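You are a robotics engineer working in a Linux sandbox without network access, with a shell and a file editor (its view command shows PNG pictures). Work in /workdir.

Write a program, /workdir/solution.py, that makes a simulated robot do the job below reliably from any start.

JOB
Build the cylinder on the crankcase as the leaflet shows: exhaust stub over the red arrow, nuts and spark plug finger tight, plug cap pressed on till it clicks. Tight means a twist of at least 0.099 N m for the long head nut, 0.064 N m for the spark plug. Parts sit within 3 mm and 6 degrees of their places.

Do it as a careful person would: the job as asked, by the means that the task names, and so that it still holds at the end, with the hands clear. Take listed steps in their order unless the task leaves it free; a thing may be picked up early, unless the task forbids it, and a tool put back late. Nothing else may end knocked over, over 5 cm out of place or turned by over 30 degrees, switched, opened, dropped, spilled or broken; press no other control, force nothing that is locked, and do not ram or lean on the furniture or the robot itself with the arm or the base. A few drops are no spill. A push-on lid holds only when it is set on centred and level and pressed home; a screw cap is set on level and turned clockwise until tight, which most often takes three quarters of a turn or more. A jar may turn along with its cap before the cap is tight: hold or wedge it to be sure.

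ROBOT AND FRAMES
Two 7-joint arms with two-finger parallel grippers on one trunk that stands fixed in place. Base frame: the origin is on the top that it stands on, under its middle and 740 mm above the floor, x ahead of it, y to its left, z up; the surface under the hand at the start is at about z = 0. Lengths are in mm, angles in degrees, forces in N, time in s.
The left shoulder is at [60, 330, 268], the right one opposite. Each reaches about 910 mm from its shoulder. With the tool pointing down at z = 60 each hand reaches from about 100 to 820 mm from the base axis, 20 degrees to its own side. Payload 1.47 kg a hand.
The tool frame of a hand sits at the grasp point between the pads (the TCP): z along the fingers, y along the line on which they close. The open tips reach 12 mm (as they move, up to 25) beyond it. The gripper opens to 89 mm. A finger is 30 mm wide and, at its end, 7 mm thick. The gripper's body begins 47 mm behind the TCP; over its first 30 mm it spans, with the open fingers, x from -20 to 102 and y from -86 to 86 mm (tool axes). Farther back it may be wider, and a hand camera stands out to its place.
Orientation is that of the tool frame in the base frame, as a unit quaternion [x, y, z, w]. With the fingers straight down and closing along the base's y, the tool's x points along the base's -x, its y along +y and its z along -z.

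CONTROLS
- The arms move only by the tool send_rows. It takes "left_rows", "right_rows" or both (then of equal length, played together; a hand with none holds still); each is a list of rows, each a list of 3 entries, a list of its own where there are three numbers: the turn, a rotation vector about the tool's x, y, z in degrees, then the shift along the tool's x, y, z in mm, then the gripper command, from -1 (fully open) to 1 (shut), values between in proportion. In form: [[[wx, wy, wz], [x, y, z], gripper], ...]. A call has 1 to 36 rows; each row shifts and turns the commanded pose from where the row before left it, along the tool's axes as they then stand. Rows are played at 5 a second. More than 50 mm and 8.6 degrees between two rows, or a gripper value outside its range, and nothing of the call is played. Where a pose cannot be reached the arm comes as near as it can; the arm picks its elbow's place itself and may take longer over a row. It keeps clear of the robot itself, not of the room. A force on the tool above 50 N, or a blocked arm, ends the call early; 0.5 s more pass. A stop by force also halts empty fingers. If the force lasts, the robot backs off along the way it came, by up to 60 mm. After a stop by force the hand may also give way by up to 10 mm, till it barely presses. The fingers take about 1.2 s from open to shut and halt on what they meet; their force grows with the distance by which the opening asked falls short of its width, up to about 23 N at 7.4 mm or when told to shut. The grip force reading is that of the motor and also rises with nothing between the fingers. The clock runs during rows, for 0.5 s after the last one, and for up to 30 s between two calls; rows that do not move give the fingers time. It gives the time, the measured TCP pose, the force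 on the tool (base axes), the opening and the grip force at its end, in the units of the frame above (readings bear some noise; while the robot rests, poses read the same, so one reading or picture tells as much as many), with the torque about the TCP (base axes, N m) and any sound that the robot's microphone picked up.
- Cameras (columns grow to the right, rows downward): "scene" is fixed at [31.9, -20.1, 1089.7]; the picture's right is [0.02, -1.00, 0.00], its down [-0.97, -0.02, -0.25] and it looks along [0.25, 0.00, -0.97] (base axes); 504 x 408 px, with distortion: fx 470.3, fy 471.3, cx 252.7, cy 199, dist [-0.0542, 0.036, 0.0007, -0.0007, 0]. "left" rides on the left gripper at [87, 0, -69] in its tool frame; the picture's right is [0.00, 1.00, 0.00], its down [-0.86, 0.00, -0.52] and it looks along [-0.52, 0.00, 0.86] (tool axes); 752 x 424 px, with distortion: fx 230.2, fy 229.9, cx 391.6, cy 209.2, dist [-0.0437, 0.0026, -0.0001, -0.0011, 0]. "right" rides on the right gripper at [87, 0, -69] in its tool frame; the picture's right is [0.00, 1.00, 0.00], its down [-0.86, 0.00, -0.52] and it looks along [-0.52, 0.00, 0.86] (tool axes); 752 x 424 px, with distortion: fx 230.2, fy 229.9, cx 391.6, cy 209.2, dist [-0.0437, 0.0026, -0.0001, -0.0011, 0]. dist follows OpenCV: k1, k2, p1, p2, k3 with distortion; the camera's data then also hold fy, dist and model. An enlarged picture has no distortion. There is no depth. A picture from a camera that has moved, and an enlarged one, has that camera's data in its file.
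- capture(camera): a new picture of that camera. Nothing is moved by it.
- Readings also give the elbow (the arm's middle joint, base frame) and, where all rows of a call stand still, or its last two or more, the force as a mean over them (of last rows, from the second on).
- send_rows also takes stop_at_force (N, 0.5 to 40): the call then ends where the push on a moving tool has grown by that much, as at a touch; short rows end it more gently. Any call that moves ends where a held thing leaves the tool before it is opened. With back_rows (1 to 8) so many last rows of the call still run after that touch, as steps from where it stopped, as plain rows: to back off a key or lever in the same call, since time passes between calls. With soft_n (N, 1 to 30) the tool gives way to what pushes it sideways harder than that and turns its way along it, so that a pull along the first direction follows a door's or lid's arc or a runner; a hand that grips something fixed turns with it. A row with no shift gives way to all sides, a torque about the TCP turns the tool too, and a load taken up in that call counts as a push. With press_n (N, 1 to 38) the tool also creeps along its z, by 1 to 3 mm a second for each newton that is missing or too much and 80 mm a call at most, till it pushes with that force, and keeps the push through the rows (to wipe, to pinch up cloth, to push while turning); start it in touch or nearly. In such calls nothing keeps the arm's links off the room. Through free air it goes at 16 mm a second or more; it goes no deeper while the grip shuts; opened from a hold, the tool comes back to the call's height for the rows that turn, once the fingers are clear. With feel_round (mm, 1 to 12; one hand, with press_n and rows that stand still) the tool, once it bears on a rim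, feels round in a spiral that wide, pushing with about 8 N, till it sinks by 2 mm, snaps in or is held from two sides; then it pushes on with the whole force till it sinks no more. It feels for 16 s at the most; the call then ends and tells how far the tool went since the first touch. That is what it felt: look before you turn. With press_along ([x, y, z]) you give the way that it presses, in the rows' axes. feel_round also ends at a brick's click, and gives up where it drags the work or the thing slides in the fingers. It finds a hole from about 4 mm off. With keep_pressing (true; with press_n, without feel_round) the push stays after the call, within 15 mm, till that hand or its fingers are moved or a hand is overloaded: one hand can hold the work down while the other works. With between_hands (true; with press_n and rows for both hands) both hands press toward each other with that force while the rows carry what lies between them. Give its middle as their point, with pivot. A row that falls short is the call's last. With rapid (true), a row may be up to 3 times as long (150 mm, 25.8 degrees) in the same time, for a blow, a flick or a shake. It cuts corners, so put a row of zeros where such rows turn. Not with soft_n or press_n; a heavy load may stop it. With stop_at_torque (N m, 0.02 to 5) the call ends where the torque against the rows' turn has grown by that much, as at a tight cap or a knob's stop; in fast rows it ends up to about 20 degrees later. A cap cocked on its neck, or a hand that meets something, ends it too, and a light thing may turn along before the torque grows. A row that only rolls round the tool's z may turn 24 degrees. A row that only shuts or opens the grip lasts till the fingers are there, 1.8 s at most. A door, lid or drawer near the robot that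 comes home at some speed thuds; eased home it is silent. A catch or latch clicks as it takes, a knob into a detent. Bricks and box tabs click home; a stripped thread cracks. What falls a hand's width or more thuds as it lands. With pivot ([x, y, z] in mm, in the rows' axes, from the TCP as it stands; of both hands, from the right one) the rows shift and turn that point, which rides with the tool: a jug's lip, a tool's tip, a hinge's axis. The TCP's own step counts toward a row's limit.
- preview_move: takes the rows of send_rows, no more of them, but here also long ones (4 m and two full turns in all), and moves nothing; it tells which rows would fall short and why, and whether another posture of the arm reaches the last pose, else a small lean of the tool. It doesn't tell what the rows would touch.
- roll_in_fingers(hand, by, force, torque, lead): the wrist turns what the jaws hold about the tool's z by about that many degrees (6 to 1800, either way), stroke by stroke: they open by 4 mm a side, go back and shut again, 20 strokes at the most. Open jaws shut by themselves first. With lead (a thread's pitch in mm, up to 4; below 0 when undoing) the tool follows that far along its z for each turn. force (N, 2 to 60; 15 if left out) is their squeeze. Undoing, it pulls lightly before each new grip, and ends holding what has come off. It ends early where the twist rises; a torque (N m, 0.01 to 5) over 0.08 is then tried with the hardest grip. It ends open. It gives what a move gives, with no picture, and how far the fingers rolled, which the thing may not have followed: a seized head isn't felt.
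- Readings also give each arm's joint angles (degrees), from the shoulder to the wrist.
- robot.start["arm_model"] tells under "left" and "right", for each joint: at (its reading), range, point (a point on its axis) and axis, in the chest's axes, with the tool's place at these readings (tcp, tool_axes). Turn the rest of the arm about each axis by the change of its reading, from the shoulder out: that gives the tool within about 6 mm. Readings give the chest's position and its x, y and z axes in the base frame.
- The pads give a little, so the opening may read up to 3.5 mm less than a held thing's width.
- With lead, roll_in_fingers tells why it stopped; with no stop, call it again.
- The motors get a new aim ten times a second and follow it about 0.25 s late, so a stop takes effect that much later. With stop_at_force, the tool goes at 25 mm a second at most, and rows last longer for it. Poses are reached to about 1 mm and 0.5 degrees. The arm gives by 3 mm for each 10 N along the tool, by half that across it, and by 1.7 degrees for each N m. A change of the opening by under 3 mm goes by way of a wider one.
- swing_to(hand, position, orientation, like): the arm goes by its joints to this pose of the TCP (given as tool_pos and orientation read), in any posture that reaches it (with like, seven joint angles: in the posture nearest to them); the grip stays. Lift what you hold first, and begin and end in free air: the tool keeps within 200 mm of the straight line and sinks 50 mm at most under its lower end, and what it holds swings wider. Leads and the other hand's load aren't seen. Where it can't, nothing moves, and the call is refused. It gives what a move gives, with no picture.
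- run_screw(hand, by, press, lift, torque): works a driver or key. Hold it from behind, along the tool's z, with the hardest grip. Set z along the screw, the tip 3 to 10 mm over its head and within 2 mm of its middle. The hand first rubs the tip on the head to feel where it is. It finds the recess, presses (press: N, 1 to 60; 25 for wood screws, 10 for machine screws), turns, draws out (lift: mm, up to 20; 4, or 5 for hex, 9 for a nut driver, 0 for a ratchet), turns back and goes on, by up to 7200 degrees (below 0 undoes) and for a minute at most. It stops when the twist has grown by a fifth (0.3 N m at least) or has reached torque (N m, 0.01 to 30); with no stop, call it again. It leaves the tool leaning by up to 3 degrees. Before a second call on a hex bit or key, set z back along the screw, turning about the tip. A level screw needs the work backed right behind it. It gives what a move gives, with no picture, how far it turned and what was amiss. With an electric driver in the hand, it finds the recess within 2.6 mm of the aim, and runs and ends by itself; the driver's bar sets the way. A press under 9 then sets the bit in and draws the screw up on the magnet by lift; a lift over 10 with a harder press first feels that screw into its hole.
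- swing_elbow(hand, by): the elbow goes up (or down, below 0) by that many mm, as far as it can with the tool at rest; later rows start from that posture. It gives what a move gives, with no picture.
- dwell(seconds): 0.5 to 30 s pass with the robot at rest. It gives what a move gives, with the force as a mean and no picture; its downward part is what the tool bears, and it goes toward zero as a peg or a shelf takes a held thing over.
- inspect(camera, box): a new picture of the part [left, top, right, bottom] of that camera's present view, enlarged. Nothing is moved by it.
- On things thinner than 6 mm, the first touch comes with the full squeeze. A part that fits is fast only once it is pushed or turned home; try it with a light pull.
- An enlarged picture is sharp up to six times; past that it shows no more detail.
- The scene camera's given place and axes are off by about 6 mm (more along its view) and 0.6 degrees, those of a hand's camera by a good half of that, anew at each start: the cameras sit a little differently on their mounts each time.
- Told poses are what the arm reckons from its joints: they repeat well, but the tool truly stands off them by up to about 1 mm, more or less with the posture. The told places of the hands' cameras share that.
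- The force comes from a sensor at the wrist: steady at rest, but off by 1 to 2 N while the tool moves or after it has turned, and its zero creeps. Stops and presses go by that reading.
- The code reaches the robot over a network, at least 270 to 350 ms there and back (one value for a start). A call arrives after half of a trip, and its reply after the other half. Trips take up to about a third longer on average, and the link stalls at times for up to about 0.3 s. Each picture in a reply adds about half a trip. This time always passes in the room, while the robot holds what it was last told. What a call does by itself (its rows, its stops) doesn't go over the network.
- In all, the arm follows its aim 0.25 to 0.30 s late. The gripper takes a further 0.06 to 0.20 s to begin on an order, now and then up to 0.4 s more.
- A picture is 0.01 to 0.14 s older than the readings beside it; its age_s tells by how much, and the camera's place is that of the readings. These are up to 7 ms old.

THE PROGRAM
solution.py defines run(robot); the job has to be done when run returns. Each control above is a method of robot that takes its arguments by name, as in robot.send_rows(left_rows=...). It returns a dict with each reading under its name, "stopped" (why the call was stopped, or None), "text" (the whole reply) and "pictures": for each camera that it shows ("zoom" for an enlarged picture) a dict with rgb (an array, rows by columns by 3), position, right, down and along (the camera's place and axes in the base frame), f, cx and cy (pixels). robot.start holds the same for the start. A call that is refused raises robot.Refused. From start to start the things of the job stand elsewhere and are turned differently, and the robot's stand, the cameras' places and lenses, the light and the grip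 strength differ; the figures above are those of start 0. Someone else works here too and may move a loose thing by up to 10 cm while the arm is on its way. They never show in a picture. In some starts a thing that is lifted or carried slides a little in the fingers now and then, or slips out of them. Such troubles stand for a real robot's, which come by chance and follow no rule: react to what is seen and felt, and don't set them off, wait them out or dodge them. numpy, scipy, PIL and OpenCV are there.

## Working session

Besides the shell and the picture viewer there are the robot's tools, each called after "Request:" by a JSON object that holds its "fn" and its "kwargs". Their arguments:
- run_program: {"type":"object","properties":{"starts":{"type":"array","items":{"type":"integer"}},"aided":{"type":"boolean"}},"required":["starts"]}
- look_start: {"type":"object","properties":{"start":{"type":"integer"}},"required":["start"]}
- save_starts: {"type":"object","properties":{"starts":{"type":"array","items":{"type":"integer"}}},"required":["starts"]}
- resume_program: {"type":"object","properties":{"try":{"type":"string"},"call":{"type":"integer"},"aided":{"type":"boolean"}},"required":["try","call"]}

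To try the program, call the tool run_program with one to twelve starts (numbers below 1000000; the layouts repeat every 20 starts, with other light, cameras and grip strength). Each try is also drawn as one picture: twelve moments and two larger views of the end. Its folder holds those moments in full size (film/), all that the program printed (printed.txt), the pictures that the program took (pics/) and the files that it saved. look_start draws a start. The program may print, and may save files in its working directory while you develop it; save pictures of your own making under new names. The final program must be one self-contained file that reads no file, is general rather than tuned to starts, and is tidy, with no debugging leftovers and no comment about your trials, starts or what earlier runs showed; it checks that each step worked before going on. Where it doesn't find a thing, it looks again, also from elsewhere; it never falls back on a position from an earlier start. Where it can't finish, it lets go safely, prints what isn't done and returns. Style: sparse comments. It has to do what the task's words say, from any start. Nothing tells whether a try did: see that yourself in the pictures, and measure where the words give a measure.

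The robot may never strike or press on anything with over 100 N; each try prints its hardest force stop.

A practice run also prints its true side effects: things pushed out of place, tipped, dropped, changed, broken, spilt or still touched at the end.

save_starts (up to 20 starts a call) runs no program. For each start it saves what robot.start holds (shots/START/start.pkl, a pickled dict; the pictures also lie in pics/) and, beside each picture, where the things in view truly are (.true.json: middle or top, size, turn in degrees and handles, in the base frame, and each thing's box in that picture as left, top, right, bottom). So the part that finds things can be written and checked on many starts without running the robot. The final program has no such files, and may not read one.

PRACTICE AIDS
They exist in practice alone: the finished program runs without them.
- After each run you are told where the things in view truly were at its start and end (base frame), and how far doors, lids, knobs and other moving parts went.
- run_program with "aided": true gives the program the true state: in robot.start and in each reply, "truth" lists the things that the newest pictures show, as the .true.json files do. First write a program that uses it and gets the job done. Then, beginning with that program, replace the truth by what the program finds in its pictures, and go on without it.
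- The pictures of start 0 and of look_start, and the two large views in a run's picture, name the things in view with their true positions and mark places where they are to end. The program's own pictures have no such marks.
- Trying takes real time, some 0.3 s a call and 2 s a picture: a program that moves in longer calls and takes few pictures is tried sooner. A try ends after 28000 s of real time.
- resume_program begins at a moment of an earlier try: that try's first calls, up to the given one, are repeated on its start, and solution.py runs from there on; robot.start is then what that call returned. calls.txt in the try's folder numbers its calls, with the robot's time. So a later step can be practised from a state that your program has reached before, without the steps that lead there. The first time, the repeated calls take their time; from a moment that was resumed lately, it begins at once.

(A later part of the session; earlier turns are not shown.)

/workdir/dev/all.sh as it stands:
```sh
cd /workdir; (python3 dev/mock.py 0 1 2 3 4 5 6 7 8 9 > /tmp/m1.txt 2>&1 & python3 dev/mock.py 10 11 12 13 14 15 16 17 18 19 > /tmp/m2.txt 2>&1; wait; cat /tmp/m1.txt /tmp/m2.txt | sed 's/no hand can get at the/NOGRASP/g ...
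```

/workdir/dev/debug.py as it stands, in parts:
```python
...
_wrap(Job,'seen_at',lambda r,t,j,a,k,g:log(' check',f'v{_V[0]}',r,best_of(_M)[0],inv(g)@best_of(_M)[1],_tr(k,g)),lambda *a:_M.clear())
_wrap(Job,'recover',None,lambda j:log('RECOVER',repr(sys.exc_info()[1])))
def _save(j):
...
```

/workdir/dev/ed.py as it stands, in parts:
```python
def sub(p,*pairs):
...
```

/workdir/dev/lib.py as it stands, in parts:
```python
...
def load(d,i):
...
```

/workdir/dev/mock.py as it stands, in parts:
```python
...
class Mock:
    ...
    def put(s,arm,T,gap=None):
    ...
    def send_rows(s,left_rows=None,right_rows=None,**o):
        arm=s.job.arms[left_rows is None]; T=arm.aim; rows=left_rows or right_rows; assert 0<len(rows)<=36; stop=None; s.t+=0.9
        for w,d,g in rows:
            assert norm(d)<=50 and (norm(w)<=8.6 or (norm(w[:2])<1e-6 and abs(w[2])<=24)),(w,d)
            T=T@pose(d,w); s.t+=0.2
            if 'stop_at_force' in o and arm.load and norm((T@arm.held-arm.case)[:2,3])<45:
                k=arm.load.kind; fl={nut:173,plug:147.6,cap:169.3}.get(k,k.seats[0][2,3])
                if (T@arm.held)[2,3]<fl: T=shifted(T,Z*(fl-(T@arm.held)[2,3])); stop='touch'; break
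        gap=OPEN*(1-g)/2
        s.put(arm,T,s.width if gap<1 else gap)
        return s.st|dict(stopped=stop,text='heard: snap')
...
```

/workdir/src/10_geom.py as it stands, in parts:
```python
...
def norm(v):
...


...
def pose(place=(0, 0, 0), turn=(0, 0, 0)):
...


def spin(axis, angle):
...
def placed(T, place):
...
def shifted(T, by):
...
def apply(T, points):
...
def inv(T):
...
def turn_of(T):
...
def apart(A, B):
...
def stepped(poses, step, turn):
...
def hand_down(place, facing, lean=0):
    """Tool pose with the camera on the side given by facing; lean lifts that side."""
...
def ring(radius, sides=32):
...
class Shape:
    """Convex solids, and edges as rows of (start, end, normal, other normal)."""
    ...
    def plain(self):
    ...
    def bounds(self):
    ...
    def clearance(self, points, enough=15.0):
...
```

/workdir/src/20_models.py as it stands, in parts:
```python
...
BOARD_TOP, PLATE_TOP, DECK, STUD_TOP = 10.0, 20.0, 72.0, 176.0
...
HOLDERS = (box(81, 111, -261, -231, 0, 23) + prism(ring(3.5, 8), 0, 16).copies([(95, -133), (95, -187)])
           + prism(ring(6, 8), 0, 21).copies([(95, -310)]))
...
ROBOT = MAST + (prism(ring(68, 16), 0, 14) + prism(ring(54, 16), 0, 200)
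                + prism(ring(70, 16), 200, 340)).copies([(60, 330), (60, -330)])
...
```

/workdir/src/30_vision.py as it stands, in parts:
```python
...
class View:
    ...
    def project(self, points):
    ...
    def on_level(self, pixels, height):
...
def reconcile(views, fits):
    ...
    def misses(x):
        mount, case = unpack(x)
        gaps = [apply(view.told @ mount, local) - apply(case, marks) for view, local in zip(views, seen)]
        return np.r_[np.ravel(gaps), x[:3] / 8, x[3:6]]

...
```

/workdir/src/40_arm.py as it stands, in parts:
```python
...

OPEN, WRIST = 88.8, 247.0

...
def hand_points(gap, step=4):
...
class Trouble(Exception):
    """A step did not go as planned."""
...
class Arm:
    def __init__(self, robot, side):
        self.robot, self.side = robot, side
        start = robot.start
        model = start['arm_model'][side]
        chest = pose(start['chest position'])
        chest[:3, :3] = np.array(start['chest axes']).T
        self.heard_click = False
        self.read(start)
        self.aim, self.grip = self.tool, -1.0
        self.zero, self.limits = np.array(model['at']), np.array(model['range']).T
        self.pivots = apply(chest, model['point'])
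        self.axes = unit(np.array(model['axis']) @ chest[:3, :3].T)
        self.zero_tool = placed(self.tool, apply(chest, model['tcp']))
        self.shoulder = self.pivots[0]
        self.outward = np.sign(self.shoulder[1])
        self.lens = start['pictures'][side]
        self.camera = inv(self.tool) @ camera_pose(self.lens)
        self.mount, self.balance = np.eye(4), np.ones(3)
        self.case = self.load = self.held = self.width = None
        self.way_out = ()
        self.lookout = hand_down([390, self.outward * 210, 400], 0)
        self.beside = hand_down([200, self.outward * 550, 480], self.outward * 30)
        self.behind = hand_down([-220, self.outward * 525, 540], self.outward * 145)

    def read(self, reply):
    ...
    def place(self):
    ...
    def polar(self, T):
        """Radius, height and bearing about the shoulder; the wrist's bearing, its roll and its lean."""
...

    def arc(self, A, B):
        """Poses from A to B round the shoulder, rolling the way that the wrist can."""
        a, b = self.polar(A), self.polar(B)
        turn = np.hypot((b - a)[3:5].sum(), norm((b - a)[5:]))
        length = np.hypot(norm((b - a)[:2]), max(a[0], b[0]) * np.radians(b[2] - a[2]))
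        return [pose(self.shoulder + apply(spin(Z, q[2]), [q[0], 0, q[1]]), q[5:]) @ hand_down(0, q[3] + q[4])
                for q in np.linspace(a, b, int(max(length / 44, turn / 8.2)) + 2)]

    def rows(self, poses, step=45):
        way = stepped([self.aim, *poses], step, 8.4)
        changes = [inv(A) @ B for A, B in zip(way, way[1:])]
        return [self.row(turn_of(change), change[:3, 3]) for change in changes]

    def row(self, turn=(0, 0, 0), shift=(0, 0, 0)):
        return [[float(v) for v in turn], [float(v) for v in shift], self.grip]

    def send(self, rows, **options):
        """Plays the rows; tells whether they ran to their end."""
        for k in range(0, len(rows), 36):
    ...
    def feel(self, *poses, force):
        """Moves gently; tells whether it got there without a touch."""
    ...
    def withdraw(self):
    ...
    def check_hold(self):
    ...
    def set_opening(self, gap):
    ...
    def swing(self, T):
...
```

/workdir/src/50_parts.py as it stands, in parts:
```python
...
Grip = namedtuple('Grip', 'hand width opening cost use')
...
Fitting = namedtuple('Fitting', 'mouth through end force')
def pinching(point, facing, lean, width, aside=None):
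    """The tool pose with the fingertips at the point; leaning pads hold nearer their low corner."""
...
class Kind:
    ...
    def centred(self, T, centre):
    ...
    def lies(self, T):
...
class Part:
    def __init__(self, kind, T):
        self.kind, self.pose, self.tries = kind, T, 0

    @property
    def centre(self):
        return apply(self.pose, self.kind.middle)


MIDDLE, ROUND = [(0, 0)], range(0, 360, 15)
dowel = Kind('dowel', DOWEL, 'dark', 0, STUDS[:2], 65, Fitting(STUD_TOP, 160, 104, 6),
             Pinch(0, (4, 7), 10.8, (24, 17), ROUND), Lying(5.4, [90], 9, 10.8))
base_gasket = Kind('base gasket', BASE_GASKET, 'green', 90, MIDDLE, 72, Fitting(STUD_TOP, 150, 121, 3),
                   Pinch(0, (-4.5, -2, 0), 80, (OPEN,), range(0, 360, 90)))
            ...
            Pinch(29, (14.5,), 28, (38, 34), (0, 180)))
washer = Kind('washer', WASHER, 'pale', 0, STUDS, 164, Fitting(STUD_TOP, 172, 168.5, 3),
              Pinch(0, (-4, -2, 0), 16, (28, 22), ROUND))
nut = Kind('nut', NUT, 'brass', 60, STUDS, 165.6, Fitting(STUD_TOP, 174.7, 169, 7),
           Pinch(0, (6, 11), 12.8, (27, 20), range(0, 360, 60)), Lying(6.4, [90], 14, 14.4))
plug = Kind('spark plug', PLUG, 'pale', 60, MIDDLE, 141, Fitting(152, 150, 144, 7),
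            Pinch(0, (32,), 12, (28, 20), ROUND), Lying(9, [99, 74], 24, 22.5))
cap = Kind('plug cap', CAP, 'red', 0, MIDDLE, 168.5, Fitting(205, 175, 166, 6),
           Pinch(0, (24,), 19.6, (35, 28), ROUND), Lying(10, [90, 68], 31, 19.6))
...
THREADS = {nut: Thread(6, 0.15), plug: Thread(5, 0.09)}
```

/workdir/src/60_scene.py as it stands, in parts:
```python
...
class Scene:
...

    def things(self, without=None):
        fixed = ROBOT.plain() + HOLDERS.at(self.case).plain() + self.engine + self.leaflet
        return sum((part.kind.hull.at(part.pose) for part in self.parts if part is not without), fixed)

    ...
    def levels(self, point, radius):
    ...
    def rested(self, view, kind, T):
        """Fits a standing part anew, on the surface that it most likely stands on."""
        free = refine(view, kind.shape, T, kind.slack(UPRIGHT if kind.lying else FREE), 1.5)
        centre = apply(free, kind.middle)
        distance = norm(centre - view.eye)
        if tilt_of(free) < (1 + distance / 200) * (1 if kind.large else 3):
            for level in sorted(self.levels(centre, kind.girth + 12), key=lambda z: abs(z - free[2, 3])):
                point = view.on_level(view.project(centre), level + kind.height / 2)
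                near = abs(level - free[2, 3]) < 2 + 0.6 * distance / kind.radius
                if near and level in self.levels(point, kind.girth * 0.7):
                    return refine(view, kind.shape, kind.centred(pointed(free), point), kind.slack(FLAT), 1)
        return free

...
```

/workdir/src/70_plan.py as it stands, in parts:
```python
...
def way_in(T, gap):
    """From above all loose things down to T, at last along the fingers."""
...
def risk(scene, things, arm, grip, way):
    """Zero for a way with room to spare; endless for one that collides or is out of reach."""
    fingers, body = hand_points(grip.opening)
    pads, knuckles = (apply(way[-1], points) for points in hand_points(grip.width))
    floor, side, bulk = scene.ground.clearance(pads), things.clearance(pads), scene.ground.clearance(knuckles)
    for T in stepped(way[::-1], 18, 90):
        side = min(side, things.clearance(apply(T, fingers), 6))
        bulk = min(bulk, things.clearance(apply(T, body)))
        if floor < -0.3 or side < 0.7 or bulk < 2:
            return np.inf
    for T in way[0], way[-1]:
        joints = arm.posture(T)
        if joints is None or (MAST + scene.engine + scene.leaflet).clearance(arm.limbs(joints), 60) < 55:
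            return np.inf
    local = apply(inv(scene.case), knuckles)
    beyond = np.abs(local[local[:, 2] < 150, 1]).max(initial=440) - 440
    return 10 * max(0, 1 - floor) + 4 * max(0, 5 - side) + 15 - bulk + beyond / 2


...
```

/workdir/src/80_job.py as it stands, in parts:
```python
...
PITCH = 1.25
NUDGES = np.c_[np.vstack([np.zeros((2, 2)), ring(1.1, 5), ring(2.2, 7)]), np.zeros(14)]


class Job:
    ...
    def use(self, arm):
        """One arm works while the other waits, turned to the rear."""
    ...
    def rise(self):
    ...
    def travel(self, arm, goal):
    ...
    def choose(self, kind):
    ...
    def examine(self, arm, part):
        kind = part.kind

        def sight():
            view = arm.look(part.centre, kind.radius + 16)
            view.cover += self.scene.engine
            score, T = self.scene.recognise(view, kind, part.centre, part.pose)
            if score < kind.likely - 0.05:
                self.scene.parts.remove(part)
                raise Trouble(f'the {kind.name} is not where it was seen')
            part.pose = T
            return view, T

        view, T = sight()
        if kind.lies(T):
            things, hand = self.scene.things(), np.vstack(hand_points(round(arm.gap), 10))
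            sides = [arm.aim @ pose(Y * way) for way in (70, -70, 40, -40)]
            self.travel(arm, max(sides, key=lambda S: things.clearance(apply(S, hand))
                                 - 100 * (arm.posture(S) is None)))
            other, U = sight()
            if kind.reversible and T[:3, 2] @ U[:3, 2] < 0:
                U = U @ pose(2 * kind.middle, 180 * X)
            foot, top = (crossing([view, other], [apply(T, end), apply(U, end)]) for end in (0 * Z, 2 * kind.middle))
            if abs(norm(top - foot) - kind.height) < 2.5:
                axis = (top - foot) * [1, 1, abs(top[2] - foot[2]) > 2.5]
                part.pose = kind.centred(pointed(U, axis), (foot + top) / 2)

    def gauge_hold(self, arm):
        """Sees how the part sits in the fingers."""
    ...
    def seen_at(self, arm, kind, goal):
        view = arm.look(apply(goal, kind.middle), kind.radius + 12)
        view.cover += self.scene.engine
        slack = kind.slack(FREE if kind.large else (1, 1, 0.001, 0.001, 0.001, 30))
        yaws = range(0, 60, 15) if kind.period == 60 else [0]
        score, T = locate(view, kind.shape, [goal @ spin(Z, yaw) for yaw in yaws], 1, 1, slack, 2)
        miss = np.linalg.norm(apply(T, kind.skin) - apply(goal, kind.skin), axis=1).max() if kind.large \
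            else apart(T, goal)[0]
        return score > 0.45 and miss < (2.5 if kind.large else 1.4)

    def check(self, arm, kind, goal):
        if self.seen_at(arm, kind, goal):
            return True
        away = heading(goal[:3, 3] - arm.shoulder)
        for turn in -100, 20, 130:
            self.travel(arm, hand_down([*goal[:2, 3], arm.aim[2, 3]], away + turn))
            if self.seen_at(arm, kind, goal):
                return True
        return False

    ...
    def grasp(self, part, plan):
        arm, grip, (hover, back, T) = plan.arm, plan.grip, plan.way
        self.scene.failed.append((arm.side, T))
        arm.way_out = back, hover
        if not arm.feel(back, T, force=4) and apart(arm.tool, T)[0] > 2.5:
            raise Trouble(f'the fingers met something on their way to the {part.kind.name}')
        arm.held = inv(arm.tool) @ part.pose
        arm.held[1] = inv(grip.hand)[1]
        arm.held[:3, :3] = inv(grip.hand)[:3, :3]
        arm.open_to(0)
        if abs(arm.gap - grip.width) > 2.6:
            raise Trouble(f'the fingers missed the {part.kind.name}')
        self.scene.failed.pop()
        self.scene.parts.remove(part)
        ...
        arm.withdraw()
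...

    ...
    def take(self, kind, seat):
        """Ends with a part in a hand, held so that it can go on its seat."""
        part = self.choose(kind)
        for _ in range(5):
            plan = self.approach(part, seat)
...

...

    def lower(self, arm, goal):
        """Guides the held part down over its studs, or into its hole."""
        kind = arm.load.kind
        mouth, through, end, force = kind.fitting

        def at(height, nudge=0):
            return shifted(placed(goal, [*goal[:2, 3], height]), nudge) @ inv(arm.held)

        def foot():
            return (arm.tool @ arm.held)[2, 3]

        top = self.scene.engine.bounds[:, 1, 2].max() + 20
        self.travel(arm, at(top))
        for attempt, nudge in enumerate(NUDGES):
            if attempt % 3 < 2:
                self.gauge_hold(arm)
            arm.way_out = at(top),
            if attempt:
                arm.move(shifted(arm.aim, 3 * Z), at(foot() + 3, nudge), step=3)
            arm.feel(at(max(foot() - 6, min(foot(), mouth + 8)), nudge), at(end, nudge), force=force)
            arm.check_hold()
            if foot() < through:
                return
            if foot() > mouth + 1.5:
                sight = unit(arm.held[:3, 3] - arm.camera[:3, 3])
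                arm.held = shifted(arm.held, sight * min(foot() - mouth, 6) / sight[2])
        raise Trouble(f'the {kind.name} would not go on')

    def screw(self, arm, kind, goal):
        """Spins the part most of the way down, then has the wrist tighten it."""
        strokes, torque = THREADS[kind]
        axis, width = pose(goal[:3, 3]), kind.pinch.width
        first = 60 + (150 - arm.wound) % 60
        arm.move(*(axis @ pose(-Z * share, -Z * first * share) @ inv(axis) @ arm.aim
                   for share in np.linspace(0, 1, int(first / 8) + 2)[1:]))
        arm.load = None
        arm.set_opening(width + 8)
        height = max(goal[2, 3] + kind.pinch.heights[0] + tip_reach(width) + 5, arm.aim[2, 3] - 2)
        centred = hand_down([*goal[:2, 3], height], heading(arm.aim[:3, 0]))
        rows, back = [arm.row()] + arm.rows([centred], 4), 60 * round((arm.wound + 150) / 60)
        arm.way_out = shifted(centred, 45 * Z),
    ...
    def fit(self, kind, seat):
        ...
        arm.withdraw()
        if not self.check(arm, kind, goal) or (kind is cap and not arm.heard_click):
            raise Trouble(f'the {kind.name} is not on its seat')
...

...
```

```bash
cd /workdir && cp -r src /tmp/src_014 && python3 - <<'E'
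exec(open('dev/ed.py').read())
sub('30',"- apply(case, marks) for view","- apply(case, marks + 0.9 * Z) for view")
sub('40',"""        self.pivots = apply(chest""","""        self.limits[1, 3] = FOLDED
        self.pivots = apply(chest""","OPEN, WRIST = 88.8, 247.0","OPEN, WRIST, FOLDED = 88.8, 247.0, 175.0")
put('40','arc','''
    def arc(self, A, B):
        """Poses from A to B round the shoulder; the wrist rolls on its own, which leaves the elbow in place."""
        a, b = self.polar(A), self.polar(B)
        turn = np.hypot(b[3] - a[3], norm((b - a)[5:]))
        length = np.hypot(norm((b - a)[:2]), max(a[0], b[0]) * np.radians(b[2] - a[2]))
        way = np.linspace(a, b, int(max(length / 44, turn / 8.2)) + 2)
        rolls, half = np.linspace(a[4], b[4], int(abs(b[4] - a[4]) / 23) + 2), len(way) // 2
        steps = ([(q, a[4]) for q in way[:half]] + [(way[half], roll) for roll in rolls]
                 + [(q, b[4]) for q in way[half + 1:]])
        return [pose(self.shoulder + apply(spin(Z, q[2]), [q[0], 0, q[1]]), q[5:]) @ hand_down(0, q[3] + roll)
                for q, roll in steps]
''')
put('40','rows','''
    def rows(self, poses, step=45):
        rows = []
        for A, B in zip([self.aim, *poses], poses):
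            only_rolls = np.allclose(A[:, 2:], B[:, 2:], 0, 1e-8)
            way = stepped([A, B], step, 23.5 if only_rolls else 8.4)
            changes = [inv(C) @ D for C, D in zip(way, way[1:])]
            rows += [self.row(turn_of(change), change[:3, 3]) for change in changes]
        return rows
''')
put('40','row','''
    def row(self, turn=(0, 0, 0), shift=(0, 0, 0)):
        return [[round(float(v), 4) for v in turn], [round(float(v), 4) for v in shift], self.grip]
''')
sub('40','''    @property
    def wound(self):''','''    @property
    def lag(self):
        return (self.aim - self.tool)[:3, 3]

    @property
    def wound(self):''')
sub('60',"if near and level in self.levels(point, kind.girth * 0.7):","if near and level == self.levels(point, kind.girth * 0.7).max():")
sub('70',"""    return 10 * max(0, 1 - floor) + 4 * max(0, 5 - side) + 15 - bulk + beyond / 2""","""    return 10 * max(0, 1 - floor) + 4 * max(0, 5 - side) + 15 - bulk + beyond / 2 + 2 * max(0, joints[3] - 164)""")
sub('80',"NUDGES = np.c_[np.vstack([np.zeros((2, 2)), ring(1.1, 5), ring(2.2, 7)]), np.zeros(14)]\n","")
put('80','lower','''
    def lower(self, arm, goal):
        """Guides the held part down over its studs, or into its hole, and feels round where it catches."""
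        kind = arm.load.kind
        mouth, through, end, force = kind.fitting

        def at(height, offset=0):
            return shifted(placed(goal, [*goal[:2, 3], height]), offset) @ inv(arm.held)

        def foot():
            return (arm.tool @ arm.held)[2, 3]

        top = self.scene.engine.bounds[:, 1, 2].max() + 20
        self.travel(arm, at(top))
        for reach in 3, 4, 6:
            self.gauge_hold(arm)
            arm.way_out = at(top),
            arm.feel(at(top - 6), at(mouth + 5), force=force)
            offset = arm.lag
            for _ in range(3):
                heights = [z for z in mouth + np.arange(2.4, -3, -0.8) if end < z < foot() + 0.5] + [end]
                went = arm.feel(*(at(z, offset) for z in heights), force=force)
                arm.check_hold()
                caught = foot()
                if kind in THREADS or not (went or foot() < through):
                    arm.send([arm.row()] * 4, press_n=3, feel_round=reach)
                    arm.check_hold()
                if foot() < through:
                    return arm.feel(at(foot(), arm.lag), force=force) if kind is base_gasket else None
                if foot() > caught - 2:
                    break
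                offset = (arm.aim - at(foot()))[:3, 3]
            arm.withdraw()
        raise Trouble(f'the {kind.name} would not go on')

    def square_gasket(self, arm, goal):
        """Shuts the fingers on the sides of the deck, so that a gasket lying on the dowels drops over them."""
        for turn in 0, 90, 0, 90:
            ways = [(arm, way_in(arm.case @ spin(Z, turn + side) @ pinching([-14, 0, DECK + 4], 0, lean, 80, 0.1), OPEN))
                    for arm in sorted(self.arms, key=lambda other: other is not self.active)
                    for side in (0, 180) for lean in (50, 58)]
            grip, things = Grip(None, 80, OPEN, 0, 'square'), self.scene.things(engine=False)
            costs = [risk(self.scene, things, arm, grip, way) + 20 * (arm is not self.active) for arm, way in ways]
            if min(costs) < np.inf:
                arm, (hover, back, T) = ways[np.argmin(costs)]
                self.use(arm)
                arm.set_opening(OPEN)
                self.travel(arm, hover)
                arm.way_out = back, hover
                if arm.feel(back, T, force=4):
                    arm.open_to(0)
                    arm.open_to(OPEN)
                arm.withdraw()
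                if self.seen_at(arm, base_gasket, arm.case @ base_gasket.seats[0]):
                    return
''')
sub('80',"def square_gasket(self, arm, goal):","def square_gasket(self):")
sub('60',"""    def things(self, without=None):
        fixed = ROBOT.plain() + HOLDERS.at(self.case).plain() + self.engine + self.leaflet
""","""    def things(self, without=None, engine=True):
        fixed = ROBOT.plain() + HOLDERS.at(self.case).plain() + self.leaflet + (self.engine if engine else Shape())
""")
sub('80',"""        if not self.check(arm, kind, goal) or""","""        if kind is base_gasket and not self.seen_at(arm, kind, goal):
            self.square_gasket()
            arm, goal = self.active, self.active.case @ seat
        if not self.check(arm, kind, goal, top + 45) or""",
"def check(self, arm, kind, goal):","def check(self, arm, kind, goal, height):","hand_down([*goal[:2, 3], arm.aim[2, 3]], away + turn)","hand_down([*goal[:2, 3], height], away + turn)",
"(2.5 if kind.large else 1.4)","(2.5 if kind.large else 2)",
"""        if not arm.feel(back, T, force=4) and apart(arm.tool, T)[0] > 2.5:
            raise Trouble(f'the fingers met something on their way to the {part.kind.name}')
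        arm.held = inv(arm.tool) @ part.pose
""","""        flat = part.kind.height < 2 and self.scene.ground.clearance(apply(T, hand_points(grip.width)[0])) < 1
        if arm.feel(back, T, force=4):
            if flat:
                arm.feel(*(shifted(T, -Z * depth) for depth in range(9)), force=3)
            elif norm(arm.lag) > 1:
                arm.feel(shifted(T, arm.lag), force=4)
        elif apart(arm.tool, T)[0] > 2.5:
            raise Trouble(f'the fingers met something on their way to the {part.kind.name}')
        arm.open_to(0, **{'press_n': 3} if flat else {})
        arm.held = inv(arm.tool) @ part.pose
""","""        arm.open_to(0)
        if abs(arm.gap - grip.width)""","""        if abs(arm.gap - grip.width)""",
"""        part = self.choose(kind)
""","""        if abs(self.active.joints[2]) > 40:
            self.rise()
            self.active.swing(self.active.lookout)
        part = self.choose(kind)
""",
"""        if kind.lies(T):
            things, hand""","""        if kind.lies(T) or (kind.lying and len(self.scene.levels(T[:3, 3], 15)) > 1):
            things, hand""",
"""            if abs(norm(top - foot) - kind.height) < 2.5:""","""            if not kind.lies(U):
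                level = min(self.scene.levels(foot, 15), key=lambda z: abs(z - foot[2]))
                part.pose = kind.centred(U, other.on_level(other.project(part.centre), level + kind.height / 2))
            elif abs(norm(top - foot) - kind.height) < 2.5:""")
put('40','open_to','''
    def open_to(self, gap, **options):
        self.set_opening(gap)
        self.send([self.row()] * 2, **options)
''')
sub('50',"Fitting(STUD_TOP, 160, 104, 6)","Fitting(STUD_TOP, 135, 104, 5)","Fitting(STUD_TOP, 172, 168.5, 3)","Fitting(STUD_TOP, 172, 168.5, 2.5)",
"Fitting(STUD_TOP, 174.7, 169, 7)","Fitting(STUD_TOP, 174.7, 170, 4)","Fitting(152, 150, 144, 7)","Fitting(152, 150, 145, 5)","Fitting(205, 175, 166, 6)","Fitting(195, 175, 166, 5)")
sub('dev/mock.py',"T=T@pose(d,w); s.t+=0.2","T=T@pose(d,w); s.t+=0.2+2*('feel_round' in o)")
sub('dev/debug.py',"repr(sys.exc_info()[1]))","repr(sys.exc_info()[1]),j.active.tool,j.active.gap,j.active.joints)")
import pickle
for n,f in (9,'runs/014_start9/state40.pkl'),(13,'runs/014_start13/state45.pkl'),(4,'runs/014_start4/state40.pkl'):
    st=pickle.load(open(f,'rb')); pickle.dump((st['case'],st['leaflet'],st['parts']),open(f'dev/scene{n}.pkl','wb'))
E
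timeout 550 sh dev/all.sh | cut -c1-230
```

```text
Traceback (most recent call last):
  File "/workdir/dev/mock.py", line 70, in <module>
    for n in map(int,sys.argv[1:]): trial(n,len(sys.argv)==2)
                                    ~~~~~^^^^^^^^^^^^^^^^^^^^
  File "/workdir/dev/mock.py", line 64, in trial
    try: j.fit(k,seat)
         ~~~~~^^^^^^^^
  File "/workdir/src/80_job.py", line 386, in fit
    if kind is base_gasket and not self.seen_at(arm, kind, goal):
                                   ~~~~~~~~~~~~^^^^^^^^^^^^^^^^^
  File "/workdir/src/80_job.py", line 158, in seen_at
    view = arm.look(apply(goal, kind.middle), kind.radius + 12)
  File "/workdir/src/40_arm.py", line 231, in look
    return self.picture(np.r_[middle - half, middle + half])
           ~~~~~~~~~~~~^^^^^^^^^^^^^^^^^^^^^^^^^^^^^^^^^^^^^
  File "/workdir/src/40_arm.py", line 217, in picture
    zoom = self.robot.inspect(camera=self.side, box=[int(round(v)) for v in frame])['pictures']['zoom']
           ^^^^^^^^^^^^^^^^^^
AttributeError: 'Mock' object has no attribute 'inspect'
Traceback (most recent call last):
  File "/workdir/dev/mock.py", line 70, in <module>
    for n in map(int,sys.argv[1:]): trial(n,len(sys.argv)==2)
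                                    ~~~~~^^^^^^^^^^^^^^^^^^^^
  File "/workdir/dev/mock.py", line 64, in trial
    try: j.fit(k,seat)
         ~~~~~^^^^^^^^
  File "/workdir/src/80_job.py", line 386, in fit
    if kind is base_gasket and not self.seen_at(arm, kind, goal):
                                   ~~~~~~~~~~~~^^^^^^^^^^^^^^^^^
  File "/workdir/src/80_job.py", line 158, in seen_at
    view = arm.look(apply(goal, kind.middle), kind.radius + 12)
  File "/workdir/src/40_arm.py", line 231, in look
    return self.picture(np.r_[middle - half, middle + half])
           ~~~~~~~~~~~~^^^^^^^^^^^^^^^^^^^^^^^^^^^^^^^^^^^^^
  File "/workdir/src/40_arm.py", line 217, in picture
    zoom = self.robot.inspect(camera=self.side, box=[int(round(v)) for v in frame])['pictures']['zoom']
           ^^^^^^^^^^^^^^^^^^
AttributeError: 'Mock' object has no attribute 'inspect'
```

```bash
cd /workdir && ls dev src && wc -l src/*
```

```text
dev:
all.sh
barrels.pkl
base0.py
build.py
debug.py
dry.py
e1.py
e2.py
e3.py
e4.py
ed.py
exp.py
lib.py
limit.py
m.py
mo0.pkl
mo1.pkl
mock.py
mont.py
mounts.pkl
o.sh
only_survey.py
scan.py
scene0.pkl
scene1.pkl
scene13.pkl
scene14.pkl
scene16.pkl
scene17.pkl
scene3.pkl
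scene4.pkl
scene7.pkl
scene8.pkl
scene9.pkl
state4.py
t1.py
t2.py
t3.py
t4.py
t5.py
t6.py
t7.py
t8.py
t9.py
top.py
truth.py
v.py
xbase.py

src:
10_geom.py
20_models.py
30_vision.py
40_arm.py
50_parts.py
60_scene.py
70_plan.py
80_job.py
  229 src/10_geom.py
   70 src/20_models.py
  256 src/30_vision.py
  231 src/40_arm.py
  120 src/50_parts.py
  138 src/60_scene.py
  149 src/70_plan.py
  424 src/80_job.py
 1617 total
```

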